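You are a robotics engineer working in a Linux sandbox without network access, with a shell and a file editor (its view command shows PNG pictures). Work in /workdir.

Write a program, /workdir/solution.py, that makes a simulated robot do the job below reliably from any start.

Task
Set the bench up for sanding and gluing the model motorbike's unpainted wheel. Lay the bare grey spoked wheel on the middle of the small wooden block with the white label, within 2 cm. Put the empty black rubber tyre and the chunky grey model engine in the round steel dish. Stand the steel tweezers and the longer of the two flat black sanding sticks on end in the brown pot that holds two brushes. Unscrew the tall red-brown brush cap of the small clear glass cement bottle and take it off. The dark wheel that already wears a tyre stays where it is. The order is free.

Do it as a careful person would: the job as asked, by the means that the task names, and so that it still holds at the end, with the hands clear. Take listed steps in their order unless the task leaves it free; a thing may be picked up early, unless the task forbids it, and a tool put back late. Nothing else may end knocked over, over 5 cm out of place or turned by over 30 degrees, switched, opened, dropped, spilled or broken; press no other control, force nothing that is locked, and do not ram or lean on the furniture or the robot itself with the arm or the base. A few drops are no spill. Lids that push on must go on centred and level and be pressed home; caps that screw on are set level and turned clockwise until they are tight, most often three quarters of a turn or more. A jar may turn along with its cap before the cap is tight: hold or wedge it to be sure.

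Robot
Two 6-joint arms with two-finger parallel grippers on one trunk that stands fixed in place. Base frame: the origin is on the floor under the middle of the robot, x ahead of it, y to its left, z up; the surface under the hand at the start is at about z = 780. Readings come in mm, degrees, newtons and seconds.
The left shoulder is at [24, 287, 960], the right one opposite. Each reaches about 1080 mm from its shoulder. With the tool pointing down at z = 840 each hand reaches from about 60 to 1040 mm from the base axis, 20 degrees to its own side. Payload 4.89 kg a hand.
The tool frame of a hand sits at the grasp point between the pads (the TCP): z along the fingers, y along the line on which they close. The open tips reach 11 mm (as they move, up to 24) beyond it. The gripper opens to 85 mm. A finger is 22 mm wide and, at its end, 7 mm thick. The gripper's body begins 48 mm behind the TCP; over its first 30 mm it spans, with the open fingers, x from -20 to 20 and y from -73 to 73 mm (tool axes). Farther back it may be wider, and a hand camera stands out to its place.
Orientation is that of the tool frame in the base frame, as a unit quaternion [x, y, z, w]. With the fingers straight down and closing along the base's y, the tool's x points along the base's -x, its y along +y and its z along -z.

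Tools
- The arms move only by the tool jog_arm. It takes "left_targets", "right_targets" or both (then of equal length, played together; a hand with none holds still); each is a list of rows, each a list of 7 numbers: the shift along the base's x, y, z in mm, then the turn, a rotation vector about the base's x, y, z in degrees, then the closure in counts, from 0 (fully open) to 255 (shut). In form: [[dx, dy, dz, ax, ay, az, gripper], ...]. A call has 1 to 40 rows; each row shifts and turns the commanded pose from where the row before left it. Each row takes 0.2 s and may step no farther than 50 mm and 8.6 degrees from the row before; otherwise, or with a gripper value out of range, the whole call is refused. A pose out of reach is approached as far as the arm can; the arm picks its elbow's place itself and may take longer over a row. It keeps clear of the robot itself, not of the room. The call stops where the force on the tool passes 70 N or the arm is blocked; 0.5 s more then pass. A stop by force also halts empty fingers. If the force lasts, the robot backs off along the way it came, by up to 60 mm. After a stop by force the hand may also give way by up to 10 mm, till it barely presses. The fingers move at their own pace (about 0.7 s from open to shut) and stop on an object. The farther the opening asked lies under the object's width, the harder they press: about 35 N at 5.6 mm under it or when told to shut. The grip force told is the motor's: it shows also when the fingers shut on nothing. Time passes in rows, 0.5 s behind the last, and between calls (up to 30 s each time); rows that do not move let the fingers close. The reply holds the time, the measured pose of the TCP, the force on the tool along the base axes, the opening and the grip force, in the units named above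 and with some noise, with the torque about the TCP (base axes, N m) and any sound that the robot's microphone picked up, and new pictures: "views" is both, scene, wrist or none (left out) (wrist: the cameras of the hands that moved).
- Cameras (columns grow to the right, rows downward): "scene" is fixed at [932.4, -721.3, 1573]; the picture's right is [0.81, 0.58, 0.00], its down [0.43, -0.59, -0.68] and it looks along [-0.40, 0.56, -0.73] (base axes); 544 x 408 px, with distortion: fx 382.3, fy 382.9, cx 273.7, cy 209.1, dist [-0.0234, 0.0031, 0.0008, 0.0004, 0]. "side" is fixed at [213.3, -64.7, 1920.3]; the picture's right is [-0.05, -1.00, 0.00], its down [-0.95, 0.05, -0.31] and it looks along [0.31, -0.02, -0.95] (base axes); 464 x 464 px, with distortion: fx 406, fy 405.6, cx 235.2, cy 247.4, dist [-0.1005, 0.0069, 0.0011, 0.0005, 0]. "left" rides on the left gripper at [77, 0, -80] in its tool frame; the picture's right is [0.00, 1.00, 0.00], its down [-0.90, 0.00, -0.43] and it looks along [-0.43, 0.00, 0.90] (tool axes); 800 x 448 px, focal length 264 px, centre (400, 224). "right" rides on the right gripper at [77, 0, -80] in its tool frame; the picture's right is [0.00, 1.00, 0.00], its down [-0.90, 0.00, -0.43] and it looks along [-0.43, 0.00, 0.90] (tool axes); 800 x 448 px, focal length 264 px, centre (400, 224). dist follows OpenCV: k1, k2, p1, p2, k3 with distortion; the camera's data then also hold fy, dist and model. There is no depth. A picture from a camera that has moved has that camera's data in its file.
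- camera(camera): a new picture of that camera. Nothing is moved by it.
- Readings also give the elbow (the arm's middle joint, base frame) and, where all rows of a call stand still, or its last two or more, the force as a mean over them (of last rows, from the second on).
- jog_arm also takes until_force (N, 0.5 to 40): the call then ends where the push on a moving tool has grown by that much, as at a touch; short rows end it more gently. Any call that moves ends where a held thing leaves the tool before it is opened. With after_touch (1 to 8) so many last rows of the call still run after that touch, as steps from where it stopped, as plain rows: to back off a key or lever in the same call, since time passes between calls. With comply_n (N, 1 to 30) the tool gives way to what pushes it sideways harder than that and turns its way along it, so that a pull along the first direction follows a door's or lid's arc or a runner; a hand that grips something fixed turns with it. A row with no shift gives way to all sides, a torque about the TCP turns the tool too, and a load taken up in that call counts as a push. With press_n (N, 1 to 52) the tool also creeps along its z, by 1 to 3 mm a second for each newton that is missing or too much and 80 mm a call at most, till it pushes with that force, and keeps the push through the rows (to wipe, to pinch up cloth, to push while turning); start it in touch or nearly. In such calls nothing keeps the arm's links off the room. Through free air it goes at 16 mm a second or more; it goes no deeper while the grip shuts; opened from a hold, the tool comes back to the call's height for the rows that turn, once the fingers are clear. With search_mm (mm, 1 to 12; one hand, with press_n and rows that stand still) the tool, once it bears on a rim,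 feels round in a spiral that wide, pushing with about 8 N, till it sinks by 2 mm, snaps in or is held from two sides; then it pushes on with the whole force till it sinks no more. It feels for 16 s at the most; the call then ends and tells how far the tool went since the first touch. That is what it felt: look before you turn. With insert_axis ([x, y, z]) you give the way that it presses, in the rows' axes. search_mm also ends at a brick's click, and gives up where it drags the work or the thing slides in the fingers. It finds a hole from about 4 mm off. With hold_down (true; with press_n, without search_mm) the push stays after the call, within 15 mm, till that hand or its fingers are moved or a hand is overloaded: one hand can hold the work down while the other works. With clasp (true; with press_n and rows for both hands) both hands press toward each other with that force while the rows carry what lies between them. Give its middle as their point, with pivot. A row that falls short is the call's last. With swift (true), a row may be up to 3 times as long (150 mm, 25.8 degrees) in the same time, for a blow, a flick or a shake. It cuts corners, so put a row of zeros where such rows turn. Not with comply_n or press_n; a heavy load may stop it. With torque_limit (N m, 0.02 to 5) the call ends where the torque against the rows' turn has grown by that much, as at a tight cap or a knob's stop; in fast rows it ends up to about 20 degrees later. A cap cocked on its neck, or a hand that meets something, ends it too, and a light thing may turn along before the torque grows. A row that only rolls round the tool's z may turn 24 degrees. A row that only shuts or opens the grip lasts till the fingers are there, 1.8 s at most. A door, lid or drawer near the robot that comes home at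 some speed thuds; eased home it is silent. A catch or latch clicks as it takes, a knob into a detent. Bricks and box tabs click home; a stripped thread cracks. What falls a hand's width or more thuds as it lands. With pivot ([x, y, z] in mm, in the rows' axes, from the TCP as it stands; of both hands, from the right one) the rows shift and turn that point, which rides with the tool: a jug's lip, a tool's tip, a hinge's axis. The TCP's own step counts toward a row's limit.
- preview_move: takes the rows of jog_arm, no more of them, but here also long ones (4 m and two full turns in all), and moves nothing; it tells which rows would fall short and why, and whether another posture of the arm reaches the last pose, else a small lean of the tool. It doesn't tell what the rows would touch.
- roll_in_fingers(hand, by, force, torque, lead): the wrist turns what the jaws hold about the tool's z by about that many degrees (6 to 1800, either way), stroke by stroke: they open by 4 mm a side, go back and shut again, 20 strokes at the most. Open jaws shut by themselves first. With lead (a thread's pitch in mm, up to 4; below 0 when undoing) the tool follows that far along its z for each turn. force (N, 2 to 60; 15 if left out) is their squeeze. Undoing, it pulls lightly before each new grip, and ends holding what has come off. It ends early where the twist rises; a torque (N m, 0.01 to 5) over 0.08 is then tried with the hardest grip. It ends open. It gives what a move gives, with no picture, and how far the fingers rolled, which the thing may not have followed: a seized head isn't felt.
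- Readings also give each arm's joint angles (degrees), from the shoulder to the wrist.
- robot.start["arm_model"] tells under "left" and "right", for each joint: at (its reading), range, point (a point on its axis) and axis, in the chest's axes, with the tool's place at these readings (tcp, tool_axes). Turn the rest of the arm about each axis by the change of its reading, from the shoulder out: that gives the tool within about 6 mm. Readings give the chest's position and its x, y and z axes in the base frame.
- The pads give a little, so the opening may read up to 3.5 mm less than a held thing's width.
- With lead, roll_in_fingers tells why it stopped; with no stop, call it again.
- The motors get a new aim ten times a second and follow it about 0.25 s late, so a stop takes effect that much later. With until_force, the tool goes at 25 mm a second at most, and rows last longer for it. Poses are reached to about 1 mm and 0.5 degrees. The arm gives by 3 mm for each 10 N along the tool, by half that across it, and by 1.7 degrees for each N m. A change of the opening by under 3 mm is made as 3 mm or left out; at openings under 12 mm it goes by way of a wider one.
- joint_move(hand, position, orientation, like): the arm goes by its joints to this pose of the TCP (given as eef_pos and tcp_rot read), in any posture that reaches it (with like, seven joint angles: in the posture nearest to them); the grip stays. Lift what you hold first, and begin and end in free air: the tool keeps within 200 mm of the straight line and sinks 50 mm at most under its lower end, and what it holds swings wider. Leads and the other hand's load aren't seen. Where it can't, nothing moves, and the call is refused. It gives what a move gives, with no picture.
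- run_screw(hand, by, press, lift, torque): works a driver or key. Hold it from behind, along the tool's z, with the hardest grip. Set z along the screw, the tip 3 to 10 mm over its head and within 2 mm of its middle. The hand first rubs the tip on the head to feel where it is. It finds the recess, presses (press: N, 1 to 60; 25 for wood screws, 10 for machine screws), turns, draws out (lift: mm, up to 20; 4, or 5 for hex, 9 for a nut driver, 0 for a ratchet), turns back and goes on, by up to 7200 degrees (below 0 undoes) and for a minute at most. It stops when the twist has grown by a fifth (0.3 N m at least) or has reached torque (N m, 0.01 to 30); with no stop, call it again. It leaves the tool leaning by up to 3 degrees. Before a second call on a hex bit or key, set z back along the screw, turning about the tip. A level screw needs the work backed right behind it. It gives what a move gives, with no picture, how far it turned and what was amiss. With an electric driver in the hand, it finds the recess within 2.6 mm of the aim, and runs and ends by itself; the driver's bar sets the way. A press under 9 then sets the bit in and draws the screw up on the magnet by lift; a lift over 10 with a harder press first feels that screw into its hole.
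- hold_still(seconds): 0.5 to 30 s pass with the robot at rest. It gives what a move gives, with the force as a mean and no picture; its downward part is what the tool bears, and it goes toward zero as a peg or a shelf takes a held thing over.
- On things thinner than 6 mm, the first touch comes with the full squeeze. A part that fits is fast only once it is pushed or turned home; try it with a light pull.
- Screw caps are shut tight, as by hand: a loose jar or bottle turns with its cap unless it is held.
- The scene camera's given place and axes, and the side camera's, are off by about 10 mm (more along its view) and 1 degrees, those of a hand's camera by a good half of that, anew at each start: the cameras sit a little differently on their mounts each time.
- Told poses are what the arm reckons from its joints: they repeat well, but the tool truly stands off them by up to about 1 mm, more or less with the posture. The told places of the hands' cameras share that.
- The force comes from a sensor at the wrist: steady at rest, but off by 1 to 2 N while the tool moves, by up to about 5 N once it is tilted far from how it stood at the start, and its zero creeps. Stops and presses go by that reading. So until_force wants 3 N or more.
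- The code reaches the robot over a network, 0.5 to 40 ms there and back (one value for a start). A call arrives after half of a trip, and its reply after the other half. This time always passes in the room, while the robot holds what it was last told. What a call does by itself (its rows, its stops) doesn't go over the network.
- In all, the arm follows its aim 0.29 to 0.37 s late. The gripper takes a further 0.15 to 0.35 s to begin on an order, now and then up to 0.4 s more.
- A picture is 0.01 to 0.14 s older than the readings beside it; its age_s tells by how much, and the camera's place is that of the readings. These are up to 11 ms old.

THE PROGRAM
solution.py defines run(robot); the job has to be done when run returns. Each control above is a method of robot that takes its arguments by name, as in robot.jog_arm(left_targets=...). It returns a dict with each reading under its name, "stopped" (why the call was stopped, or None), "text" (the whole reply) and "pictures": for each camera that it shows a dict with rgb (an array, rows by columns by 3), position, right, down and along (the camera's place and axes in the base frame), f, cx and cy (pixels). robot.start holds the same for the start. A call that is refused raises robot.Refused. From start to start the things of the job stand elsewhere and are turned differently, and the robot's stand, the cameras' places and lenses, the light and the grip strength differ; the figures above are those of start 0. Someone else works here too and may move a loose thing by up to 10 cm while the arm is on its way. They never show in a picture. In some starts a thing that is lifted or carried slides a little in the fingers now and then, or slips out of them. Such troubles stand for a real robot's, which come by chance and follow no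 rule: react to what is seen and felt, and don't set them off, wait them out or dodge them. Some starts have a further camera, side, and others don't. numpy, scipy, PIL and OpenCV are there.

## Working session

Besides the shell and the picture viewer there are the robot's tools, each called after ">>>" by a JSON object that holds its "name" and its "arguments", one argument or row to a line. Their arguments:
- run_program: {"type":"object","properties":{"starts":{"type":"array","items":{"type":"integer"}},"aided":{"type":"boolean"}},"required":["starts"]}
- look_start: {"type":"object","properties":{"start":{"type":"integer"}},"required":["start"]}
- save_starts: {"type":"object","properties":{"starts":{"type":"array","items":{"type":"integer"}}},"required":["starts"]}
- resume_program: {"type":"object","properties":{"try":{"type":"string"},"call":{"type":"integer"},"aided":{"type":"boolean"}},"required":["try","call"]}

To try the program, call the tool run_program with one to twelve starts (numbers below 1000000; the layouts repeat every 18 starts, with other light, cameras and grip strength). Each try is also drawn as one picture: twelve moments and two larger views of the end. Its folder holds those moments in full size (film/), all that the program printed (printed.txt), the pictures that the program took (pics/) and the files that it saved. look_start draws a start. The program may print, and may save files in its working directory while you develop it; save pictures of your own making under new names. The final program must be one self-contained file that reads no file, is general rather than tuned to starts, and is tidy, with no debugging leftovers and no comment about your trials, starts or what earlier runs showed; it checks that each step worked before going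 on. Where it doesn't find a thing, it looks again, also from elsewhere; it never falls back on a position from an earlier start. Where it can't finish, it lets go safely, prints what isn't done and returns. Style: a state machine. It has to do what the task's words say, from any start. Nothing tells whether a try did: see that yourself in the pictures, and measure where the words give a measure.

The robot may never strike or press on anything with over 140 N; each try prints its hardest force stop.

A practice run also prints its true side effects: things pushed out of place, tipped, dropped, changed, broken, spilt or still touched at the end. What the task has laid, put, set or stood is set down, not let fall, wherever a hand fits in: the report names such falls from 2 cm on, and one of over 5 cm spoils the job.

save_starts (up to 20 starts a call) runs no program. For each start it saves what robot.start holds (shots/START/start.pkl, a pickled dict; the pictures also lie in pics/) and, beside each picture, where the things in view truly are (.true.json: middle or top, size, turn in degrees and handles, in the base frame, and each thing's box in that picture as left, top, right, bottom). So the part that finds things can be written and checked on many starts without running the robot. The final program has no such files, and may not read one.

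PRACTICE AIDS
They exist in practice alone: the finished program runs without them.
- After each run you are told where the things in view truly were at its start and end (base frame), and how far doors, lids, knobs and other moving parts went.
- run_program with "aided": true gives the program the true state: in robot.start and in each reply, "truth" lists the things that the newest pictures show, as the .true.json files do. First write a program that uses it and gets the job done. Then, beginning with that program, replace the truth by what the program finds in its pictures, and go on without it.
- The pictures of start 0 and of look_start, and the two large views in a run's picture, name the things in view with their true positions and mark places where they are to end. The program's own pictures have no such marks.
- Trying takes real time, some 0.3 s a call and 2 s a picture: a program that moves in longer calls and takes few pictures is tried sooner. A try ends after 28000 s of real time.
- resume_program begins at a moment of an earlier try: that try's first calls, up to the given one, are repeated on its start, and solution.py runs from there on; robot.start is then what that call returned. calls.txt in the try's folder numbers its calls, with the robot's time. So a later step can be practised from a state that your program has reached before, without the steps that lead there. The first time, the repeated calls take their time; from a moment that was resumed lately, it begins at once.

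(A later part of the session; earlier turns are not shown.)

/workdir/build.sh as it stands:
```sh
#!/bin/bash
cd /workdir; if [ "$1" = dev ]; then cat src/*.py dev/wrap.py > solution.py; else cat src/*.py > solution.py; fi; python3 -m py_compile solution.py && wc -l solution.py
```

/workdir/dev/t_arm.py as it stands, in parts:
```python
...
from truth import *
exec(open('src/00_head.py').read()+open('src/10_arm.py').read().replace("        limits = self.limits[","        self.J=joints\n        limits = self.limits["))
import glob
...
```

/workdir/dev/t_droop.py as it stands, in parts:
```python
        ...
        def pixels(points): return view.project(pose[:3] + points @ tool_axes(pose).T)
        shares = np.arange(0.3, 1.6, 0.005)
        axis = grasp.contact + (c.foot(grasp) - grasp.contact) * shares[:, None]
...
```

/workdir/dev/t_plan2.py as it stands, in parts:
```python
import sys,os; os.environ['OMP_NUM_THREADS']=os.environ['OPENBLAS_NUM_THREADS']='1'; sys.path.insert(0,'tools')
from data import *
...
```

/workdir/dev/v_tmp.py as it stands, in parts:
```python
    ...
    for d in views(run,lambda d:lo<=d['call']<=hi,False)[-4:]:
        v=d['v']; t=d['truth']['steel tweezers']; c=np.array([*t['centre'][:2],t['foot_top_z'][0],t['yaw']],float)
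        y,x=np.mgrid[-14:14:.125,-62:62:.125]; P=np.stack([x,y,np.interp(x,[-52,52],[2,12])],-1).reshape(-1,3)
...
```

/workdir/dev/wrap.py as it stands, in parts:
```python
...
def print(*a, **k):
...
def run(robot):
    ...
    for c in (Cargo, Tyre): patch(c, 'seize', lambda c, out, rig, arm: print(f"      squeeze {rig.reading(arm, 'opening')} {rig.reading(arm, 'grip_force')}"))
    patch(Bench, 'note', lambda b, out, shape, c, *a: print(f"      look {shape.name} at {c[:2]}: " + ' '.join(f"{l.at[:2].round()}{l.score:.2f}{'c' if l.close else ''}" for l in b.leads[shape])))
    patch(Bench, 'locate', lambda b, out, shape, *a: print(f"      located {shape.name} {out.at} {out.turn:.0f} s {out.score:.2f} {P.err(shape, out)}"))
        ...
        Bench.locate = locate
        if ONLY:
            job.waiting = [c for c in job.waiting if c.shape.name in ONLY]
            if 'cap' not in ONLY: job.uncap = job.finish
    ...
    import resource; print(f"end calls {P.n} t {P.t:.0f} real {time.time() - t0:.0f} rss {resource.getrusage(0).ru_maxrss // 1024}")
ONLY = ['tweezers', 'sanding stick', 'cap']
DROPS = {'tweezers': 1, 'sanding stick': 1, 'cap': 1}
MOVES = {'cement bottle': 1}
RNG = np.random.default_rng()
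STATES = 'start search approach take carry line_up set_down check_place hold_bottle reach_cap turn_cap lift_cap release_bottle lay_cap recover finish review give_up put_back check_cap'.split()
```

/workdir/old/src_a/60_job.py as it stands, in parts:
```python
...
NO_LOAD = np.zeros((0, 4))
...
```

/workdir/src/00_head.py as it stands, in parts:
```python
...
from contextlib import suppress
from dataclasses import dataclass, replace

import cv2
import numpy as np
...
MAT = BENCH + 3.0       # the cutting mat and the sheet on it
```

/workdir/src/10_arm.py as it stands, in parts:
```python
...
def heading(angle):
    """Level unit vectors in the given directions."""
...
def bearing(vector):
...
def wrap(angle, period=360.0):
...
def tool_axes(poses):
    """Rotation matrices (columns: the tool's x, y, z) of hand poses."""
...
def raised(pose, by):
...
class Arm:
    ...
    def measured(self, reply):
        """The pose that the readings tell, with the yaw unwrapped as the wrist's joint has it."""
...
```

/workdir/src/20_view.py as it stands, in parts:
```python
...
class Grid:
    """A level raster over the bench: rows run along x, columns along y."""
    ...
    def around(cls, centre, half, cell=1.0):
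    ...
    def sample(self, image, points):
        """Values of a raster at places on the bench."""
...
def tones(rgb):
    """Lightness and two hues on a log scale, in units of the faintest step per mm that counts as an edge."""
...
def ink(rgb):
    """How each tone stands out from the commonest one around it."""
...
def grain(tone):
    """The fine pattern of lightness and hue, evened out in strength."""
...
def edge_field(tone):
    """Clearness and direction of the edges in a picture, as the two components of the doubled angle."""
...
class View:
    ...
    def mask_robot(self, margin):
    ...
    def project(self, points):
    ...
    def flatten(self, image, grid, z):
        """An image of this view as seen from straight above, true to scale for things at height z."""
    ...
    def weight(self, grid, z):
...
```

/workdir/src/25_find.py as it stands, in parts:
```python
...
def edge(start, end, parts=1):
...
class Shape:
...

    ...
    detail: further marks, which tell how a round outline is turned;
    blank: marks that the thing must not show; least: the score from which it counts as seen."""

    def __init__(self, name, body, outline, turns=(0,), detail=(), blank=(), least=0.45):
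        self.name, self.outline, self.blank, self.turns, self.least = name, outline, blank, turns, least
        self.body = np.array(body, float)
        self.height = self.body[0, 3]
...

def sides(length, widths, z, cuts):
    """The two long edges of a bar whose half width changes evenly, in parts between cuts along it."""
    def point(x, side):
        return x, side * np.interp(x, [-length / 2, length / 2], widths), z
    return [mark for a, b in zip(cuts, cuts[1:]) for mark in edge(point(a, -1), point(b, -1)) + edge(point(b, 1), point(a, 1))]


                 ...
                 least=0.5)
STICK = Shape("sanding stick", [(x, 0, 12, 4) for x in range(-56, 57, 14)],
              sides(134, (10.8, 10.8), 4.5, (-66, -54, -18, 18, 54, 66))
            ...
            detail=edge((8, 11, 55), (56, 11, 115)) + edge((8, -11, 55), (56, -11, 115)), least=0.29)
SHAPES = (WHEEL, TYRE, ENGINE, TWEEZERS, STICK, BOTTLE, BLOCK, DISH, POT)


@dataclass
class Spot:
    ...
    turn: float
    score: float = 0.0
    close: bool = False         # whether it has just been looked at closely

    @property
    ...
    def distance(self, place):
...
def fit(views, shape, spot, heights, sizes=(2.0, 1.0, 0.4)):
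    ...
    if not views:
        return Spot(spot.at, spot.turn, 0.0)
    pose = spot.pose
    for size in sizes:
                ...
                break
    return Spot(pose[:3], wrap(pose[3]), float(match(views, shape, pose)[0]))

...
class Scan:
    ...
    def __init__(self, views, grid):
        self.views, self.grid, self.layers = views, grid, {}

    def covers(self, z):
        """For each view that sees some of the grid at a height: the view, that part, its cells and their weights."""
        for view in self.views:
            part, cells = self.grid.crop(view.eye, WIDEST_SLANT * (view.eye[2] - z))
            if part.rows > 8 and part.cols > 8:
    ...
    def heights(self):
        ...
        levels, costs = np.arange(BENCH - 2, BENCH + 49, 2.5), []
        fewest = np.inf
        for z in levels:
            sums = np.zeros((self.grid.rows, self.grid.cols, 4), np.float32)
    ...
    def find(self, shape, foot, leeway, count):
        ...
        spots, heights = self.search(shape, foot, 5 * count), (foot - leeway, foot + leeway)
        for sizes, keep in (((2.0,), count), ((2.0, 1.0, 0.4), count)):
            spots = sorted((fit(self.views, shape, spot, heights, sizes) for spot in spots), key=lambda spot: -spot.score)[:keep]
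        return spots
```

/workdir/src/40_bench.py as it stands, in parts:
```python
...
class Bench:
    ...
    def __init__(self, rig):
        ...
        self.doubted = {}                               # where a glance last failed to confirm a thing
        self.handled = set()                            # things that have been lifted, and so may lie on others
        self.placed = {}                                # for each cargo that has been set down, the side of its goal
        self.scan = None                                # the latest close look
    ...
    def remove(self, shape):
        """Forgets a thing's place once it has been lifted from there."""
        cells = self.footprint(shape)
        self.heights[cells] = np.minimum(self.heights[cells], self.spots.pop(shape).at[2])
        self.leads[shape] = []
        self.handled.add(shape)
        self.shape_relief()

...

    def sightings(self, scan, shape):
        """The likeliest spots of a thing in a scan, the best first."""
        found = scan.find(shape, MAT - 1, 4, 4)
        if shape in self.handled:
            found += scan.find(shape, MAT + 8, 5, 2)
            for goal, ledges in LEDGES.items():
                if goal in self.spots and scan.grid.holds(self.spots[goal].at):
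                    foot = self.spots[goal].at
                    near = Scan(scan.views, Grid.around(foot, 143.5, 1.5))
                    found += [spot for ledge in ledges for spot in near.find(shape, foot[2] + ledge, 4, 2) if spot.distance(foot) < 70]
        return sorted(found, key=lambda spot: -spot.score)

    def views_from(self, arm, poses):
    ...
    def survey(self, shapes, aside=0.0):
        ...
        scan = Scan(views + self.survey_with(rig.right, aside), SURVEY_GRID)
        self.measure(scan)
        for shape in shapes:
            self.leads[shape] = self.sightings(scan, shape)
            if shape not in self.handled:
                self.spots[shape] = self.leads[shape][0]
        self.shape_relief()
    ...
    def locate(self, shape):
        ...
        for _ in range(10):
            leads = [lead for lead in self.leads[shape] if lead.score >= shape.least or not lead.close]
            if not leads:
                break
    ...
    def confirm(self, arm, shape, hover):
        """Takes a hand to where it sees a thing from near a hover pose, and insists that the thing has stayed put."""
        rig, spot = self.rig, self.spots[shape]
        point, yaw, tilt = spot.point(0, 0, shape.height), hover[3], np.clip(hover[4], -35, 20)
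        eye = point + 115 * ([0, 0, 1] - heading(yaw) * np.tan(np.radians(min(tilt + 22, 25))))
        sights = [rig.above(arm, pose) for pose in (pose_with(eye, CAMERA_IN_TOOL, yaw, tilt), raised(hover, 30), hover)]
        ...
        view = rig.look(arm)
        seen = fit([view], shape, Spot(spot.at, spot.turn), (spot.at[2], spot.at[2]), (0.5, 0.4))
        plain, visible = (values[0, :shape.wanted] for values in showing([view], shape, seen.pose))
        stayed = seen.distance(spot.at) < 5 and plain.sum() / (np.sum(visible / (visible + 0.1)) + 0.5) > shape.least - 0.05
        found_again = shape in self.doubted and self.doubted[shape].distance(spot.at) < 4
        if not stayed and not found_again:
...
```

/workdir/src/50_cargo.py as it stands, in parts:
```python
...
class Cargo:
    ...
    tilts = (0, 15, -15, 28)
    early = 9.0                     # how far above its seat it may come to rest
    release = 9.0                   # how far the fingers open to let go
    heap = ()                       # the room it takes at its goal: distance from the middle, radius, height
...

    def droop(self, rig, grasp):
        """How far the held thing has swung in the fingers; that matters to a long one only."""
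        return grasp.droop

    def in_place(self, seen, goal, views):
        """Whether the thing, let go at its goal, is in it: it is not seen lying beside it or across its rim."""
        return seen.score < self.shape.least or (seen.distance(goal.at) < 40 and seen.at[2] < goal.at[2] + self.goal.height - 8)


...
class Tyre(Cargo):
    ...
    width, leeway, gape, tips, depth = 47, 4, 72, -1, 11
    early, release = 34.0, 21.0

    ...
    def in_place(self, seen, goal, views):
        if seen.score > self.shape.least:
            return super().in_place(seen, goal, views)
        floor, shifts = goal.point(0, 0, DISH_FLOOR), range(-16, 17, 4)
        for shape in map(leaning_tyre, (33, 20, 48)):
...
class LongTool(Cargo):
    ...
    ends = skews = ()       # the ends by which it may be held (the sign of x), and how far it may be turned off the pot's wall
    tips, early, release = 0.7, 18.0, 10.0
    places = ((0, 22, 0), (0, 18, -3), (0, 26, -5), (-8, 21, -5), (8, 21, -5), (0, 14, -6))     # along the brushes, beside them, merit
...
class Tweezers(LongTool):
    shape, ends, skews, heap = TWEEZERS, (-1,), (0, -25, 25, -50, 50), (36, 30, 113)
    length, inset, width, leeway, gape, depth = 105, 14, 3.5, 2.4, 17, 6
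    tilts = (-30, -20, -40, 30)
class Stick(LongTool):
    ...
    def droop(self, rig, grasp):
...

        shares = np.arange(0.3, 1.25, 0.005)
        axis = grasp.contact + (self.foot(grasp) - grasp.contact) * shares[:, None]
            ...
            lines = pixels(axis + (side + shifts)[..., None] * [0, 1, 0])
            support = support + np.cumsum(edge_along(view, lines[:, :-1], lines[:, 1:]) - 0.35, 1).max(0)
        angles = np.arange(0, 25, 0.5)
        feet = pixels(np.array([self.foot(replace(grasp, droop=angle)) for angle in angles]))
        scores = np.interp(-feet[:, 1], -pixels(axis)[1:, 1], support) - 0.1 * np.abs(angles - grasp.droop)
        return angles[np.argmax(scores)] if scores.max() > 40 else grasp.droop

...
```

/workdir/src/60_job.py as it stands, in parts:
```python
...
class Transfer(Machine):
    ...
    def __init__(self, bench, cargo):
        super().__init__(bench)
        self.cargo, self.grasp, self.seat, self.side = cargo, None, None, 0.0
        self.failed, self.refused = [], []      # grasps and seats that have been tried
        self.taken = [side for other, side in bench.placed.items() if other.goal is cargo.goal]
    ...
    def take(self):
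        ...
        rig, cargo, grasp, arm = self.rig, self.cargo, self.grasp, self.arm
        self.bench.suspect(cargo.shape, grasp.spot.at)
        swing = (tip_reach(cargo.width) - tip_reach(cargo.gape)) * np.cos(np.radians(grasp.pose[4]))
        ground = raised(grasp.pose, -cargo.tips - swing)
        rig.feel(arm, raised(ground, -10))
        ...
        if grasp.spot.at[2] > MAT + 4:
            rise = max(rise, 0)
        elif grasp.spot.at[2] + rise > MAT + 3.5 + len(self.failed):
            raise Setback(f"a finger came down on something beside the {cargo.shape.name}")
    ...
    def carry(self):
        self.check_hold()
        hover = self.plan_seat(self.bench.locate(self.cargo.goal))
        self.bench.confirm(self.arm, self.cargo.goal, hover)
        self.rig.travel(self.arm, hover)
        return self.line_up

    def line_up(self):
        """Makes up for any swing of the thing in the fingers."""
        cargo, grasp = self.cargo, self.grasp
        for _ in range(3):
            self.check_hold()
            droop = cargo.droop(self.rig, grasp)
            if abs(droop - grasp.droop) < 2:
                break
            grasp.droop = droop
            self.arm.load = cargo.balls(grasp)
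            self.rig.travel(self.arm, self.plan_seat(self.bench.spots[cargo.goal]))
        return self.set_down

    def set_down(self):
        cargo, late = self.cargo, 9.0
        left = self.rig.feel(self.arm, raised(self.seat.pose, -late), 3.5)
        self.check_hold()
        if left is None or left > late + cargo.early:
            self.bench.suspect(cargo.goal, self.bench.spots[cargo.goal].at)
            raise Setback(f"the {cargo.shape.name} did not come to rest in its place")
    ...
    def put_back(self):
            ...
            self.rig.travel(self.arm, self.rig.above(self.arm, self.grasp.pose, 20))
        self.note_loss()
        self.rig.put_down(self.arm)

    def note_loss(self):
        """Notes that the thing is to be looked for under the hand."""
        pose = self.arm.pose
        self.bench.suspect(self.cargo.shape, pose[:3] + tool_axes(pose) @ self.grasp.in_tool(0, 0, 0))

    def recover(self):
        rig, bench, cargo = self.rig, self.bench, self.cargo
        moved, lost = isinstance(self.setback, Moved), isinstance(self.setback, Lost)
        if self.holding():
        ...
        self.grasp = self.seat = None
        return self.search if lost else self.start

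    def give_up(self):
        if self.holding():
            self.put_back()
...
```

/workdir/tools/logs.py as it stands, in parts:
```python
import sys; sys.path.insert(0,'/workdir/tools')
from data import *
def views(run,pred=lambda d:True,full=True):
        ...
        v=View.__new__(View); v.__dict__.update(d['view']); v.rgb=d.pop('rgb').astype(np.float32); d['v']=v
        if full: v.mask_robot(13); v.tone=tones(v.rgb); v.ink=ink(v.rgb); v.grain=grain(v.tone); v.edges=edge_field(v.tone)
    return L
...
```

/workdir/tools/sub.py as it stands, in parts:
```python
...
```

```bash
cd /workdir && cp -r src old/src_ctx5 && python3 - <<'E'
import sys; sys.path.insert(0,'tools')
from sub import sub
sub('src/25_find.py',
('''def sides(length, widths, z, cuts):
    """The two long edges of a bar whose half width changes evenly, in parts between cuts along it."""
    def point(x, side):
        return x, side * np.interp(x, [-length / 2, length / 2], widths), z
    return [mark for a, b in zip(cuts, cuts[1:]) for mark in edge(point(a, -1), point(b, -1)) + edge(point(b, 1), point(a, 1))]
''','''def flanks(*corners):
    """The two long edges of a bar, in parts between its corners on the left."""
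    left = np.array(corners, float)
    right = left * [1, -1, 1]
    return [mark for k in range(len(left) - 1) for mark in edge(right[k], right[k + 1]) + edge(left[k + 1], left[k])]


def sides(length, widths, z, cuts):
    """The flanks of a level bar whose half width changes evenly, in parts between cuts along it."""
    return flanks(*[(x, np.interp(x, [-length / 2, length / 2], widths), z) for x in cuts])
'''),
('''STICK = Shape("sanding stick"''','''FLAT_TWEEZERS = Shape("tweezers", TWEEZERS.body,
                      flanks((-51, 3.2, 2), (-40, 3.5, 3), (-15, 4.1, 5.5), (10, 4.6, 8), (25, 3.9, 9.4), (38, 2.3, 10.6), (48, 0.9, 11.6))
                      + edge((-52, 2, 2), (-52, -2, 2)) + edge((4, 2, 7.4), (4, -2, 7.4)) + edge((14, 2, 8.4), (14, -2, 8.4)),
                      turns=range(0, 360, 3),
                      blank=flanks((-66, 3, 2), (-56, 3, 2)) + flanks((46, 4.6, 11), (62, 4.6, 11)) + edge((-45, 0, 2.5), (-12, 0, 5.8)), least=0.4)
STICK = Shape("sanding stick"'''))
E
cat > dev/t_flat.py <<'E'
import sys,os; os.environ['OMP_NUM_THREADS']=os.environ['OPENBLAS_NUM_THREADS']='1'; sys.path.insert(0,'/workdir/tools')
from logs import *
np.set_printoptions(suppress=True,linewidth=220)
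run=sys.argv[1]; lo,hi=int(sys.argv[2]),int(sys.argv[3])
before=[d['v'] for d in views(run,lambda d:d['tag']=='survey:' and abs(d['pose'][4])<60)]
for v in before: del v.ink, v.grain
L=views(run,lambda d:lo<=d['call']<=hi and not d['tag'].startswith('survey'),False)
groups=[]
for d in L:
    if groups and len(groups[-1])<4 and d['tag']==groups[-1][0]['tag'] and abs(d['pose'][3]-groups[-1][0]['pose'][3])<.1: groups[-1].append(d)
    else: groups.append([d])
for g in groups:
    if len(g)<3: continue
    V=[d['v'] for d in g]
    for v in V: v.mask_robot(13); v.tone=tones(v.rgb); v.ink=ink(v.rgb); v.edges=edge_field(v.tone)
    eye=np.mean([v.eye for v in V],0); p=g[0]['pose']; c=eye+heading(p[3])*(eye[2]-790)*np.tan(np.radians(p[4]+13))
    t=g[-1]['truth']['steel tweezers']; tc=np.array(t['centre']); sc=Scan(V,Grid.around(c,161.5,1.5))
    print(g[0]['call'],c[:2].round(),'true',tc,t['yaw'])
    for name,sh in (('flat',FLAT_TWEEZERS),('edge',TWEEZERS)):
        for foot in [782]+([865] if tc[2]>860 else []):
            F=sc.find(sh,foot,4,4)
            print('   ',name,foot,' '.join(f"{'*' if f.distance(tc)<8 else ''}{f.at.round()}{f.turn:.0f} {f.score:.2f}/{fit(before,sh,f,(f.at[2]-1,f.at[2]+1),(1,.4)).score:.2f}" for f in F))
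            for f in F:
                if f.distance(tc)<8 and name=='flat': print('        ',showing(V,sh,f.pose)[0][0].round(2)); break
    for v in V: del v.tone,v.ink,v.edges
E
(python3 dev/t_flat.py 027_start118 108 420 > /tmp/a.txt &  python3 dev/t_flat.py 027_start120 108 122 > /tmp/b.txt; wait); cat /tmp/a.txt /tmp/b.txt
```

```text
112 [ 531. -110.] true [555. -94. 787.] 105.0
    flat 782 *[554. -93. 780.]105 0.64/0.01 [514. -36. 778.]96 0.23/0.10 [612. -79. 778.]3 0.19/0.08 [ 575. -136.  785.]-87 0.17/0.06
         [1.03 0.79 0.77 0.76 0.48 0.87 0.89 0.62 1.03 0.72 0.91 0.79 0.71 0.42 0.53 0.06 0.05 0.19 0.23 0.01]
    edge 782 [546. -68. 778.]99 0.38/0.03 *[552. -89. 782.]104 0.38/-0.02 [ 578. -199.  778.]-95 0.29/0.29 [493. -29. 778.]-84 0.29/0.30
124 [ 661. -109.] true [555. -94. 787.] 105.0
    flat 782 *[554. -88. 781.]105 0.44/-0.01 [ 751. -178.  781.]8 0.28/0.29 [ 752. -188.  781.]178 0.20/0.22 [ 735. -179.  782.]-180 0.17/0.21
         [ 0.73  0.85  0.61  0.61  0.76  0.47  0.83  0.59  0.51  0.6   0.36  0.69 -0.04  0.48  0.35  0.04  0.03  0.14 -0.17 -0.  ]
    edge 782 [ 755. -191.  778.]6 0.38/0.42 *[555. -91. 784.]108 0.36/-0.01 [ 623. -189.  779.]-173 0.31/0.21 [549. -68. 784.]111 0.30/0.21
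136 [531.  20.] true [555. -94. 787.] 105.0
    flat 782 *[554. -91. 780.]105 0.52/0.01 [507.  67. 778.]-88 0.24/0.09 [608. -78. 778.]4 0.20/0.07 [ 573. -139.  781.]93 0.15/0.03
         [0.97 0.89 0.72 0.66 0.65 0.78 0.91 0.65 0.99 0.78 0.84 0.8  0.66 0.03 0.07 0.08 0.07 0.23 0.2  0.01]
    edge 782 [552. -86. 782.]109 0.38/-0.02 [493. -14. 778.]-84 0.31/0.33 [548. -73. 779.]101 0.31/0.16 [493.   7. 782.]-83 0.29/0.23
148 [ 401. -110.] true [555. -94. 787.] 105.0
    flat 782 [513. -36. 778.]96 0.25/0.11 [548. -90. 781.]96 0.18/0.03 [ 489. -201.  780.]-96 0.17/0.01 [ 550. -138.  782.]-83 0.14/0.04
    edge 782 [545. -97. 782.]-81 0.44/-0.27 [542. -64. 781.]97 0.38/0.04 [ 483. -150.  779.]96 0.26/0.22 [489.  34. 782.]-83 0.26/0.22
160 [ 531. -240.] true [555. -94. 787.] 105.0
    flat 782 *[554. -96. 781.]105 0.51/0.01 [612. -80. 778.]2 0.26/0.08 [543. -94. 782.]109 0.21/0.02 [ 660. -255.  782.]178 0.19/0.02
         [0.69 0.58 0.61 0.77 0.36 0.87 0.38 0.31 0.75 0.76 0.52 0.46 0.56 0.71 0.71 0.08 0.1  0.   0.   0.  ]
    edge 782 [ 551. -109.  778.]-82 0.39/-0.14 [545. -80. 778.]103 0.32/-0.16 [546. -95. 780.]110 0.32/-0.10 [ 566. -138.  778.]-60 0.26/-0.02
172 [544. -90.] true [555. -94. 787.] 105.0
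    flat 782 *[554. -93. 780.]105 0.60/0.01 [551. -80. 778.]107 0.24/0.13 [515. -36. 778.]95 0.24/0.10 [ 573. -137.  778.]-81 0.23/0.01
         [1.05 0.87 0.76 0.74 0.51 0.85 0.8  0.61 0.87 0.71 0.76 0.76 0.63 0.43 0.43 0.08 0.06 0.21 0.26 0.01]
    edge 782 *[554. -91. 778.]107 0.41/-0.04 [547. -68. 778.]99 0.38/0.02 [494. -15. 779.]-84 0.32/0.32 [493. -47. 778.]-84 0.28/0.28
240 [1025. -352.] true [555. -94. 787.] 105.0
    flat 782 [ 945. -316.  780.]-91 0.17/0.17 [1100. -265.  785.]96 0.16/-0.01 [ 929. -327.  780.]103 0.15/0.13 [1100. -332.  780.]95 0.14/0.07
    edge 782 [1047. -362.  781.]39 0.50/0.16 [1130. -317.  778.]8 0.42/0.27 [1155. -310.  783.]9 0.38/0.17 [ 927. -222.  782.]4 0.36/0.12
254 [696. 283.] true [555. -94. 787.] 105.0
    flat 782 [747. 236. 783.]-93 0.16/0.23 [798. 208. 781.]8 0.14/0.03 [584. 181. 784.]92 0.13/0.04 [584. 284. 785.]-92 0.12/0.05
    edge 782 [759. 197. 780.]-81 0.28/0.18 [689. 290. 778.]177 0.26/0.29 [688. 244. 779.]6 0.26/0.40 [738. 235. 783.]-92 0.26/0.09
284 [ 916. -337.] true [555. -94. 787.] 105.0
    flat 782 [ 877. -271.  779.]3 0.25/0.17 [ 859. -284.  780.]-176 0.21/0.01 [ 821. -258.  780.]-153 0.21/0.13 [ 828. -277.  784.]-163 0.20/-0.05
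    edge 782 [ 818. -252.  778.]31 0.43/0.06 [1015. -321.  778.]21 0.42/-0.13 [ 831. -278.  782.]-158 0.35/0.09 [ 868. -273.  782.]3 0.31/0.31
296 [1045. -332.] true [555. -94. 787.] 105.0
    flat 782 [ 880. -275.  786.]2 0.22/-0.21 [1104. -240.  778.]99 0.16/0.01 [ 982. -415.  784.]91 0.15/0.00 [ 983. -390.  778.]-92 0.15/-0.02
    edge 782 [1154. -293.  778.]-164 0.56/0.17 [1001. -327.  780.]12 0.49/-0.17 [ 904. -225.  784.]-171 0.39/0.04 [1109. -297.  781.]2 0.36/-0.09
308 [1151. -293.] true [555. -94. 787.] 105.0
    flat 782 [1102. -362.  782.]-98 0.22/-0.03 [1040. -253.  778.]95 0.12/-0.01 [1226. -281.  786.]-171 0.11/0.00 [1041. -185.  778.]97 0.09/0.04
    edge 782 [1109. -300.  778.]-2 0.54/-0.09 [1151. -293.  780.]-163 0.47/0.22 [1074. -301.  781.]-169 0.41/-0.14 [1096. -235.  778.]-96 0.38/0.11
320 [ 916. -207.] true [555. -94. 787.] 105.0
    flat 782 [ 975. -152.  781.]49 0.35/0.20 [939. -91. 782.]-1 0.24/0.13 [ 994. -132.  782.]-136 0.18/0.07 [ 884. -126.  783.]102 0.18/0.05
    edge 782 [1011. -319.  782.]22 0.40/-0.07 [ 995. -161.  781.]48 0.33/0.37 [937. -96. 782.]1 0.32/0.32 [ 870. -274.  781.]3 0.26/0.32
332 [ 787. -336.] true [555. -94. 787.] 105.0
    flat 782 [ 748. -180.  783.]-0 0.31/0.29 [ 737. -180.  782.]-171 0.30/0.03 [ 874. -271.  780.]4 0.26/0.17 [ 717. -462.  786.]92 0.24/0.15
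    edge 782 [ 770. -225.  783.]-145 0.55/0.20 [ 738. -188.  783.]-174 0.39/0.34 [ 756. -186.  782.]5 0.37/0.42 [ 748. -239.  781.]33 0.35/0.21
344 [ 772. -229.] true [555. -94. 787.] 105.0
    flat 782 [ 750. -181.  784.]3 0.35/0.29 [ 711. -319.  778.]-87 0.23/0.10 [758. -72. 779.]-172 0.22/0.01 [ 874. -269.  778.]7 0.21/0.18
    edge 782 [ 771. -224.  785.]-142 0.44/0.21 [ 752. -191.  786.]-3 0.36/0.36 [ 749. -242.  781.]-147 0.36/0.27 [ 739. -190.  786.]-174 0.35/0.34
356 [ 916. -467.] true [555. -94. 787.] 105.0
    flat 782 [ 789. -577.  781.]87 0.19/0.00 [ 927. -581.  784.]-88 0.12/0.00 [ 993. -386.  782.]-82 0.12/-0.02 [ 810. -453.  782.]-86 0.09/0.07
    edge 782 [1027. -318.  778.]13 0.50/-0.13 [ 939. -560.  780.]82 0.31/0.00 [ 939. -523.  782.]-83 0.30/0.00 [ 933. -503.  780.]-97 0.26/0.00
368 [1026. -317.] true [555. -94. 787.] 105.0
    flat 782 [1104. -350.  778.]-98 0.17/-0.03 [1095. -176.  779.]-89 0.16/-0.04 [1105. -204.  779.]98 0.16/0.03 [1030. -209.  778.]87 0.15/-0.00
    edge 782 [1108. -300.  778.]-2 0.47/-0.09 [1135. -295.  780.]-166 0.43/0.17 [1038. -314.  778.]12 0.36/-0.14 [1102. -172.  780.]-84 0.36/0.02
380 [1106. -300.] true [555. -94. 787.] 105.0
    flat 782 [ 972. -181.  782.]50 0.18/0.10 [ 984. -162.  781.]51 0.17/0.21 [1102. -239.  780.]-96 0.13/0.03 [1101. -304.  778.]-177 0.10/-0.13
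    edge 782 [1154. -293.  778.]-165 0.52/0.17 [1047. -309.  778.]24 0.52/-0.07 [ 978. -267.  778.]-175 0.35/0.07 [1082. -303.  778.]-165 0.33/-0.14
393 [1047. -306.] true [555. -94. 787.] 105.0
    flat 782 [ 988. -154.  782.]-120 0.25/0.08 [ 970. -183.  783.]51 0.23/-0.01 [1103. -361.  778.]-98 0.21/-0.03 [1100. -237.  785.]-93 0.15/0.04
    edge 782 [1016. -322.  778.]-151 0.47/-0.04 [1000. -331.  780.]15 0.46/-0.16 [1147. -294.  782.]-166 0.46/0.17 [1094. -362.  783.]96 0.32/0.02
112 [498. -25.] true [504. -13. 872.] 49.0
    flat 782 [536. -71. 779.]87 0.14/0.04 [620.  17. 778.]0 0.13/0.15 [ 533. -123.  786.]-85 0.13/0.03 [ 619. -101.  783.]83 0.10/0.04
    flat 865 *[504. -13. 865.]-133 0.30/-0.09 [534. 109. 864.]90 0.12/0.05 [638. -66. 869.]177 0.12/-0.06 [ 519. -133.  869.]89 0.11/0.04
         [ 0.68  0.48  0.53  0.46  0.66  0.73  0.76  0.88  0.57  0.58  0.23  0.17 -0.02  0.01 -0.01  0.01  0.03 -0.09 -0.11  0.06]
    edge 782 [542.  93. 786.]83 0.31/0.16 [543. 118. 781.]-83 0.28/0.24 [543.  56. 778.]-84 0.27/0.25 [536.  18. 785.]-96 0.24/0.11
    edge 865 [511. -25. 869.]-118 0.25/-0.10 [530. -27. 866.]31 0.15/-0.11 [355.  41. 864.]-157 0.14/-0.08 [373.  32. 867.]-132 0.13/-0.01
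```

```bash
cd /workdir && cat > dev/v_tmp.py <<'E'
import sys; sys.path.insert(0,'/workdir/tools')
from logs import *
ims=[]
for run in sys.argv[1:]:
    V=[d['v'] for d in views(run,lambda d:d['tag']=='survey:' and abs(d['pose'][4])<60)]
    g=SURVEY_GRID; tot=0; w=0; cnt=0
    for v in V:
        k=v.weight(g,MAT); tot=tot+v.flatten(v.rgb,g,MAT)*(k**3)[...,None]; w=w+k**3; cnt=cnt+k
    im=tot/(w[...,None]+1e-9)
    for th,c in ((0.5,(255,0,0)),(1.0,(0,255,0)),(1.5,(0,0,255))):
        m=(cnt>th).astype(np.uint8); im[(m-cv2.erode(m,np.ones((3,3),np.uint8)))>0]=c
    ims.append(im[::-1,::-1])
show('a',tile(ims,2))
E
python3 dev/v_tmp.py 027_start118 027_start119 027_start120 025_start115
cat > /tmp/t.py <<'E'
import sys; sys.path.insert(0,'/workdir/tools')
from logs import *
V=[d['v'] for d in views('027_start120',lambda d:110<=d['call']<=122)]
for turn in (49,-131):
    f=fit(V,FLAT_TWEEZERS,Spot(np.array([504,-13,865.]),turn),(861,869)); print(f, showing(V,FLAT_TWEEZERS,f.pose)[0][0].round(2))
E
python3 /tmp/t.py
```

```text
Spot(at=array([505.22036647, -12.2058302 , 866.8       ]), turn=np.float64(49.0), score=0.45122888410873635, close=False) [ 0.61  0.79  0.9   0.68  0.96  0.62  0.67  0.49  0.79  0.41  0.8   0.56
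  0.28  0.03  0.15  0.06 -0.05  0.03  0.02  0.  ]
Spot(at=array([504.29443883, -13.27075039, 865.3       ]), turn=np.float64(-132.92), score=0.30322342262999635, close=False) [ 0.66  0.49  0.52  0.48  0.64  0.8   0.71  0.92  0.51  0.65  0.19  0.24
 -0.03  0.01 -0.02  0.01  0.03 -0.09 -0.12  0.05]
```

View /workdir/view/a.png

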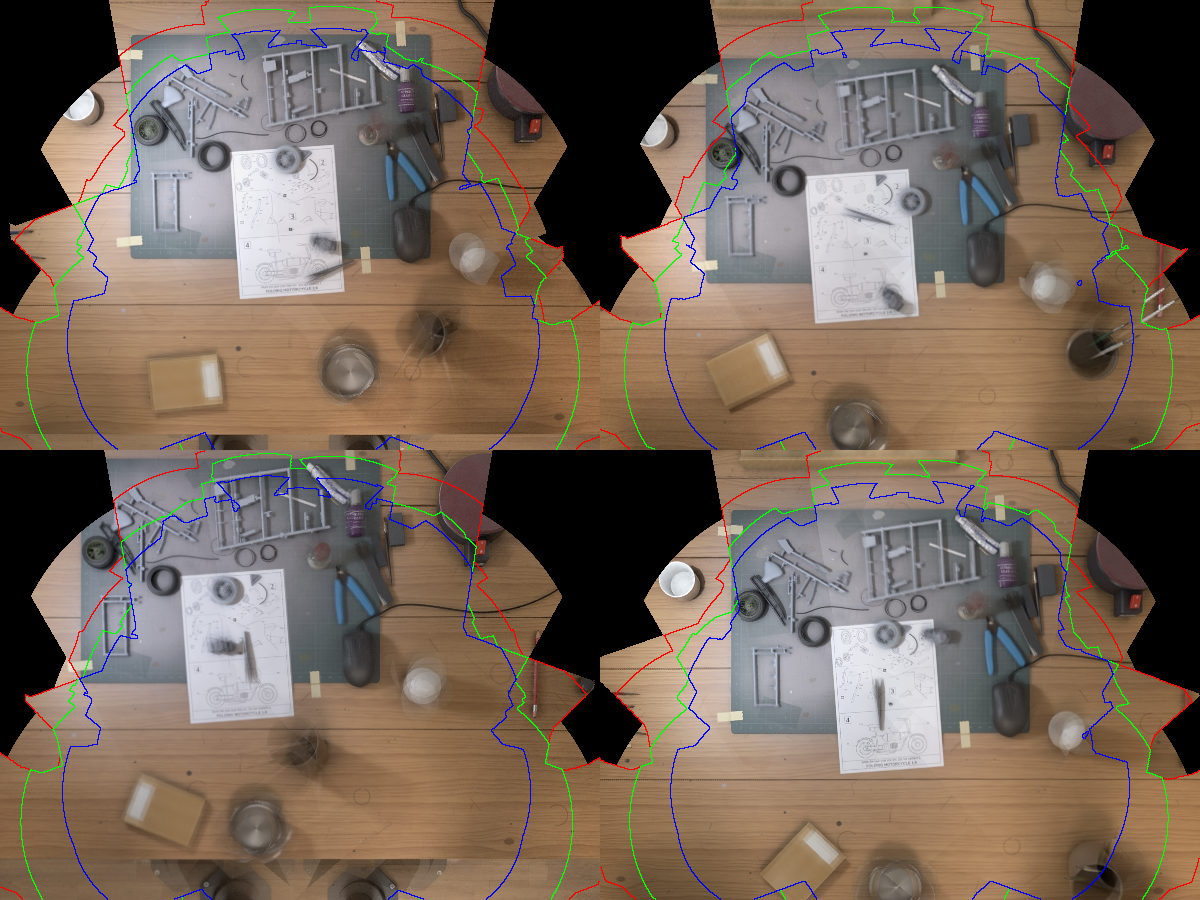

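```bash
cd /workdir && python3 - <<'E'
import sys; sys.path.insert(0,'tools')
from sub import sub
sub('src/25_find.py',
('''    blank: marks that the thing must not show; least: the score from which it counts as seen."""

    def __init__(self, name, body, outline, turns=(0,), detail=(), blank=(), least=0.45):
        self.name, self.outline, self.blank, self.turns, self.least = name, outline, blank, turns, least
''','''    blank: marks that the thing must not show; least: the score from which it counts as seen."""

    def __init__(self, name, body, outline, turns=(0,), detail=(), blank=(), least=0.45):
        self.name, self.outline, self.blank, self.turns, self.least = name, outline, blank, turns, least
'''),
('''SHAPES = (WHEEL, TYRE, ENGINE, TWEEZERS, STICK, BOTTLE, BLOCK, DISH, POT)
''','''SHAPES = (WHEEL, TYRE, ENGINE, TWEEZERS, STICK, BOTTLE, BLOCK, DISH, POT)
FALLEN = {TWEEZERS: [FLAT_TWEEZERS]}        # how things look once they have been knocked over
'''),
('''    score: float = 0.0
    close: bool''','''    score: float = 0.0
    look: Shape = None          # the shape that was matched
    close: bool'''),
('''        return Spot(spot.at, spot.turn, 0.0)
''','''        return Spot(spot.at, spot.turn, 0.0, shape)
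'''),
('''float(match(views, shape, pose)[0]))''','''float(match(views, shape, pose)[0]), shape)'''),
('''        for sizes, keep in (((2.0,), count), ((2.0, 1.0, 0.4), count)):
            spots = sorted((fit(self.views, shape, spot, heights, sizes) for spot in spots), key=lambda spot: -spot.score)[:keep]
''','''        spots += [replace(spot, turn=spot.turn + 180) for spot in spots[:count] if len(shape.turns) > 1]
        for sizes in ((2.0,), (2.0, 1.0, 0.4)):
            spots = sorted((fit(self.views, shape, spot, heights, sizes) for spot in spots), key=lambda spot: -spot.score)[:count]
'''))
sub('src/40_bench.py',
('''        self.handled = set()                            # things that have been lifted, and so may lie on others
''','''        self.handled = set()                            # things that have been touched, and so may have fallen
        self.origins = {}                               # where each thing was first lifted from
        self.first_views, self.cover = [], None         # the bench as it was found, and how well each cell was seen
'''),
('''        cells = self.footprint(shape)
        self.heights[cells] = np.minimum(self.heights[cells], self.spots.pop(shape).at[2])
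        self.leads[shape] = []
        self.handled.add(shape)
''','''        cells, place = self.footprint(shape), self.spots.pop(shape).at
        self.heights[cells] = np.minimum(self.heights[cells], place[2])
        self.leads[shape] = []
        self.origins.setdefault(shape, place)
'''),
('''    def sightings(self, scan, shape):
        """The likeliest spots of a thing in a scan, the best first."""
        found = scan.find(shape, MAT - 1, 4, 4)
        if shape in self.handled:
            found += scan.find(shape, MAT + 8, 5, 2)
            for goal, ledges in LEDGES.items():
                if goal in self.spots and scan.grid.holds(self.spots[goal].at):
                    foot = self.spots[goal].at
                    near = Scan(scan.views, Grid.around(foot, 143.5, 1.5))
                    found += [spot for ledge in ledges for spot in near.find(shape, foot[2] + ledge, 4, 2) if spot.distance(foot) < 70]
        return sorted(found, key=lambda spot: -spot.score)
''','''    def credit(self, shape, spot):
        """The score of a sighting. Once a thing has been lifted, what lay elsewhere from the start is something else."""
        score = spot.score + shape.least - spot.look.least
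        if shape not in self.origins or spot.distance(self.origins[shape]) < 60:
            return score
        before = fit(self.first_views, spot.look, spot, spot.at[2] + np.array([-1, 1]), (1.0, 0.4)).score
        return score - max(before - 0.15, 0) if BENCH_GRID.sample(self.cover, spot.at) > 0.8 else 0.0

    def sightings(self, scan, shape):
        """The likeliest spots of a thing in a scan, the best first. One that has been handled may lie on others."""
        found = scan.find(shape, MAT - 1, 4, 4)
        if shape in self.handled:
            fallen = FALLEN.get(shape, [])
            found += [spot for look in fallen for spot in scan.find(look, MAT - 1, 4, 4)]
            found += [spot for look in [shape, *fallen] for spot in scan.find(look, MAT + 8, 5, 2)]
            for goal, ledges in LEDGES.items():
                foot = self.spots[goal].at
                near = Scan(scan.views, Grid.around(foot, 143.5, 1.5))
                for ledge, look in itertools.product(ledges if scan.grid.holds(foot) else [], fallen or [shape]):
                    found += [spot for spot in near.find(look, foot[2] + ledge, 4, 2) if spot.distance(foot) < 70]
        return sorted((replace(spot, score=self.credit(shape, spot)) for spot in found), key=lambda spot: -spot.score)
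'''),
('''        self.measure(scan)
        for shape in shapes:
''','''        self.measure(scan)
        if not self.first_views:
            self.first_views, self.cover = scan.views, sum(view.weight(BENCH_GRID, MAT) for view in scan.views)
        for shape in shapes:
'''),
('''            leads = [lead for lead in self.leads[shape] if lead.score >= shape.least or not lead.close]
''','''            leads = [lead for lead in self.leads[shape] if lead.score >= shape.least - (0 if lead.close else 0.15)
                     and BENCH_GRID.sample(self.cover, lead.at) > 0.5]
'''),
('''        rig, spot = self.rig, self.spots[shape]
        point, yaw''','''        rig, spot = self.rig, self.spots[shape]
        look = spot.look
        point, yaw'''),
('''        seen = fit([view], shape, Spot(spot.at, spot.turn), (spot.at[2], spot.at[2]), (0.5, 0.4))
        plain, visible = (values[0, :shape.wanted] for values in showing([view], shape, seen.pose))
        stayed = seen.distance(spot.at) < 5 and plain.sum() / (np.sum(visible / (visible + 0.1)) + 0.5) > shape.least - 0.05
''','''        seen = fit([view], look, spot, (spot.at[2], spot.at[2]), (0.5, 0.4))
        plain, visible = (values[0, :look.wanted] for values in showing([view], look, seen.pose))
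        stayed = seen.distance(spot.at) < 5 and plain.sum() / (np.sum(visible / (visible + 0.1)) + 0.5) > look.least - 0.05
'''))
sub('src/50_cargo.py',
('''    early = 9.0                     # how far above its seat it may come to rest
''','''    rests = (-9.0, 9.0)             # between which heights over its seat it may come to rest
'''),
('''    def droop(self, rig, grasp):
        """How far the held thing has swung in the fingers; that matters to a long one only."""
        return grasp.droop

    def in_place(self, seen, goal, views):
        """Whether the thing, let go at its goal, is in it: it is not seen lying beside it or across its rim."""
        return seen.score < self.shape.least or (seen.distance(goal.at) < 40 and seen.at[2] < goal.at[2] + self.goal.height - 8)
''','''    def droop(self, bench, grasp, hover):
        """How far the held thing has swung in the fingers; that matters to a long one only."""
        return grasp.droop

    def inside(self, spot, goal):
        return spot.distance(goal.at) < 40 and spot.at[2] < goal.at[2] + self.goal.height - 8

    def in_place(self, seen, goal, views):
        """Whether the thing, let go at its goal, is in it: it is not seen lying beside it or across its rim."""
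        return seen.score < self.shape.least or self.inside(seen, goal)
'''),
('''    early, release = 34.0, 21.0''','''    rests, release = (-9.0, 34.0), 21.0'''),
('''            return super().in_place(seen, goal, views)
''','''            return self.inside(seen, goal)
'''),
('''    tips, early, release = 0.7, 18.0, 10.0''','''    tips, rests, release = 0.7, (-5.5, 18.0), 10.0'''),
('''105, 14, 3.5, 2.4, 17, 6''','''105, 14, 5, 3.6, 17, 6'''),
('''    def droop(self, rig, grasp):
        """Follows the stick's edges in the hand's picture: the farther it has swung, the sooner they end."""
        view, pose = rig.look(grasp.arm), grasp.arm.measured(rig.reply)

        def pixels(points):
            return view.project(pose[:3] + points @ tool_axes(pose).T)
''','''    def droop(self, bench, grasp, hover):
        """Follows the stick's edges in the hand's pictures: the farther it has swung, the sooner they end.

        The pictures are taken high over the pot, where its dark mouth is not behind the stick."""
        views = bench.views_from(grasp.arm, [raised(hover, 90), raised(hover, 50)])
        if not views:
            return grasp.droop
        pose = grasp.arm.measured(bench.rig.reply)

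        def pixels(points):
            return views[-1].project(pose[:3] + points @ tool_axes(pose).T)
'''),
('''        shares = np.arange(0.3, 1.25, 0.005)''','''        shares = np.arange(0.3, 1.6, 0.005)'''),
('''            support = support + np.cumsum(edge_along(view, lines[:, :-1], lines[:, 1:]) - 0.35, 1).max(0)
        angles = np.arange(0, 25, 0.5)
''','''            edges = np.mean([edge_along(view, lines[:, :-1], lines[:, 1:]) for view in views], 0)
            support = support + np.cumsum(edges - 0.35, 1).max(0)
        angles = np.arange(-12, 25, 0.5)
'''),
('''- 0.1 * np.abs(angles - grasp.droop)
''','''- 0.3 * np.abs(angles)
'''))
sub('src/60_job.py',
('''        self.bench.suspect(cargo.shape, grasp.spot.at)
        swing''','''        self.bench.suspect(cargo.shape, grasp.spot.at)
        self.bench.handled.add(cargo.shape)
        swing'''),
('''            rise = max(rise, 0)
''','''            rise = max(rise, -3)
'''),
('''        self.check_hold()
        hover = self.plan_seat(self.bench.locate(self.cargo.goal))
        self.bench.confirm(self.arm, self.cargo.goal, hover)
        self.rig.travel(self.arm, hover)
        return self.line_up

    def line_up(self):
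        """Makes up for any swing of the thing in the fingers."""
        cargo, grasp = self.cargo, self.grasp
        for _ in range(3):
            self.check_hold()
            droop = cargo.droop(self.rig, grasp)
            if abs(droop - grasp.droop) < 2:
                break
            grasp.droop = droop
            self.arm.load = cargo.balls(grasp)
            self.rig.travel(self.arm, self.plan_seat(self.bench.spots[cargo.goal]))
        return self.set_down

    def set_down(self):
        cargo, late = self.cargo, 9.0
        left = self.rig.feel(self.arm, raised(self.seat.pose, -late), 3.5)
        self.check_hold()
        if left is None or left > late + cargo.early:
''','''        """Takes the thing over its goal, making up for any swing of it in the fingers."""
        bench, cargo, grasp = self.bench, self.cargo, self.grasp
        self.check_hold()
        goal = bench.locate(cargo.goal)
        hover = self.plan_seat(goal)
        bench.confirm(self.arm, cargo.goal, hover)
        droop = cargo.droop(bench, grasp, hover)
        if abs(droop - grasp.droop) > 2:
            grasp.droop = droop
            self.arm.load = cargo.balls(grasp)
            hover = self.plan_seat(goal)
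        self.rig.travel(self.arm, hover)
        self.check_hold()
        return self.set_down

    def set_down(self):
        cargo, (lowest, highest) = self.cargo, self.cargo.rests
        left = self.rig.feel(self.arm, raised(self.seat.pose, -9), 3.5)
        self.check_hold()
        if left is None or not lowest <= left - 9 <= highest:
'''),
('''        self.note_loss()
        self.rig.put_down(self.arm)

    def note_loss(self):
        """Notes that the thing is to be looked for under the hand."""
        pose = self.arm.pose
        self.bench.suspect(self.cargo.shape, pose[:3] + tool_axes(pose) @ self.grasp.in_tool(0, 0, 0))

    def recover(self):
        rig, bench, cargo = self.rig, self.bench, self.cargo
''','''        self.bench.suspect(self.cargo.shape, self.carried_at())
        self.rig.put_down(self.arm)

    def carried_at(self):
        return self.arm.pose[:3] + tool_axes(self.arm.pose) @ self.grasp.in_tool(0, 0, 0)

    def find_fallen(self):
        """Looks for a thing that has slipped out. If it did so by its goal and lies nowhere around, it has fallen in."""
        bench, cargo = self.bench, self.cargo
        place, self.slipped_at = self.slipped_at, None
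        goal = bench.locate(cargo.goal)
        try:
            spot = bench.locate(cargo.shape)
            place, inside = spot.at, cargo.inside(spot, goal)
        except Lost:
            inside = goal.distance(place) < 120
            if not inside:
                raise
        if inside:
            bench.spots.pop(cargo.shape, None)
            bench.placed[cargo] = bearing(place - goal.at)
            bench.shape_relief()
        return self.start

    def recover(self):
        rig, bench, cargo = self.rig, self.bench, self.cargo
'''),
('''                self.note_loss()
                self.arm.load = NO_LOAD
                if bench.leads[cargo.shape][0].distance(bench.spots[cargo.goal].at) < 45:
                    bench.placed[cargo] = bearing(self.seat.offset) if self.seat else 0.0
''','''                self.slipped_at, self.arm.load = self.carried_at(), NO_LOAD
                bench.suspect(cargo.shape, self.slipped_at)
'''),
('''        return self.search if lost else self.start

    def give_up(self):
        if self.holding():''','''        return self.search if lost else self.start if self.slipped_at is None else self.find_fallen

    def give_up(self):
        if self.holding():'''),
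('''        self.cargo, self.grasp, self.seat, self.side = cargo, None, None, 0.0
''','''        self.cargo, self.grasp, self.seat, self.slipped_at = cargo, None, None, None
'''))
E
grep -n "ink\|grain" src/2[05]*.py | head -30
```

```text
src/20_view.py:50:    link = [(15, half - 3, tip - 38), (15, half + 14, tip - 38), (15, half + 32, tip - 45), (20, 66, -75),
src/20_view.py:53:    return [np.array([(a * x, side * y, z) for x, y, z in part for a in (-1, 1)]) for part in (pad, link, palm) for side in (-1, 1)]
src/20_view.py:63:def ink(rgb):
src/20_view.py:69:def grain(tone):
src/20_view.py:99:        self.tone, self.ink = tones(self.rgb), ink(self.rgb)
src/20_view.py:100:        self.edges, self.grain = edge_field(self.tone), grain(self.tone)
src/25_find.py:222:        """For each cell the height at which the views' grain agrees best; NaN where fewer than three see it."""
src/25_find.py:228:                grain = view.flatten(view.grain, part, z)
src/25_find.py:229:                sums[cells] += np.dstack([np.ones_like(weight), grain[..., 0] ** 2 + grain[..., 1] ** 2, grain]) * (weight > 0)
src/25_find.py:243:                total[cells] += np.dstack([edge_field(view.flatten(view.tone, part, z)), view.flatten(view.ink, part, z)]) * weight
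```

```bash
cd /workdir && python3 - <<'E'
import sys; sys.path.insert(0,'tools')
from sub import sub
sub('src/20_view.py',
('''        self.tone, self.ink = tones(self.rgb), ink(self.rgb)
        self.edges, self.grain = edge_field(self.tone), grain(self.tone)
''','''        self.tone = tones(self.rgb)
        self.edges = edge_field(self.tone)
'''))
sub('src/25_find.py',
('''        self.views, self.grid, self.layers = views, grid, {}
''','''        self.views, self.grid, self.layers = views, grid, {}

    @cached_property
    def inks(self):
        return {view: ink(view.rgb) for view in self.views}
'''),
('''        fewest = np.inf
''','''        grains, fewest = {view: grain(view.tone) for view in self.views}, np.inf
'''),
('''                grain = view.flatten(view.grain, part, z)
                sums[cells] += np.dstack([np.ones_like(weight), grain[..., 0] ** 2 + grain[..., 1] ** 2, grain]) * (weight > 0)
''','''                flat = view.flatten(grains[view], part, z)
                sums[cells] += np.dstack([np.ones_like(weight), flat[..., 0] ** 2 + flat[..., 1] ** 2, flat]) * (weight > 0)
'''),
('view.flatten(view.ink, part, z)','view.flatten(self.inks[view], part, z)'))
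sub('src/00_head.py',('from dataclasses import dataclass, replace\n','from dataclasses import dataclass, replace\nfrom functools import cached_property\n'))
sub('tools/logs.py',("v.ink=ink(v.rgb); v.grain=grain(v.tone); ",""))
sub('tools/data.py',("v.ink=ink(v.rgb); v.grain=grain(v.tone); ",""))
sub('dev/t_flat.py',("for v in before: del v.ink, v.grain\n",""),("v.ink=ink(v.rgb); ",""),("del v.tone,v.ink,v.edges","del v.tone,v.edges"))
sub('dev/wrap.py',
("        if ONLY:\n","""        old_carry = Transfer.carry
        def carry(j):
            name = j.cargo.shape.name
            if scatter.get(name, 0) > 0 and j.holding():
                scatter[name] -= 1; j.setbacks = 0; j.failed = []
                for _ in range(30):
                    to = np.array([RNG.uniform(350, 850), RNG.uniform(-280, 280), 800, j.arm.pose[3] + RNG.uniform(-50, 50), j.arm.pose[4] + RNG.uniform(0, 30)])
                    to = raised(j.rig.above(j.arm, to), RNG.uniform(0, 70))
                    if min(s.distance(to) for k, s in j.bench.spots.items() if k in (POT, DISH, BOTTLE)) < 90: continue
                    with suppress(NoWay):
                        j.rig.travel(j.arm, to); j.rig.grip(j.arm, j.cargo.gape + 10); print(f"      SCATTER at {to}")
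                        raise Setback('injected')
            return old_carry(j)
        carry.__name__ = 'carry'; Transfer.carry = carry; scatter = dict(SCATTER)
        if ONLY:
"""),
("ONLY = ['tweezers', 'sanding stick', 'cap']\nDROPS = {'tweezers': 1, 'sanding stick': 1, 'cap': 1}\nMOVES = {'cement bottle': 1}\n",
 "ONLY = ['tweezers', 'sanding stick']\nDROPS = {}\nSCATTER = {'tweezers': 5, 'sanding stick': 2}\nMOVES = {}\n"),
("'start search approach take carry line_up","'start search approach take carry find_fallen"),
("f\"{l.at[:2].round()}{l.score:.2f}{'c' if l.close else ''}\"","f\"{l.at[:2].round()}{l.score:.2f}{'c' if l.close else ''}{'F' if l.look is FLAT_TWEEZERS else ''}\""))
E
./build.sh dev && python3 dev/t_find.py close tweezers stick block && python3 dev/t_find.py survey tweezers stick block
```

```text
1941 solution.py
time 2.0
tweezers       true 0.47..0.82 false 0.49 gap 0.06 err 2.2/5.1 z 782.2 rank 0.0 missed 0
sanding stick  true 0.51..0.62 false 0.25 gap 0.27 err 1.3/2.2 z 783.1 rank 0.0 missed 0
wooden block   true 0.78..0.91 false 0.36 gap 0.44 err 0.8/1.5 z 780.0 rank 0.0 missed 0
time 6.6
tweezers       true 0.54..0.79 false 0.58 gap -0.01 err 1.8/3.5 z 781.7 rank 2.0 missed 0
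sanding stick  true 0.46..0.55 false 0.52 gap 0.01 err 1.2/2.2 z 782.4 rank 9.0 missed 0
wooden block   true 0.61..0.85 false 0.35 gap 0.34 err 1.2/2.5 z 781.3 rank 0.0 missed 0
```

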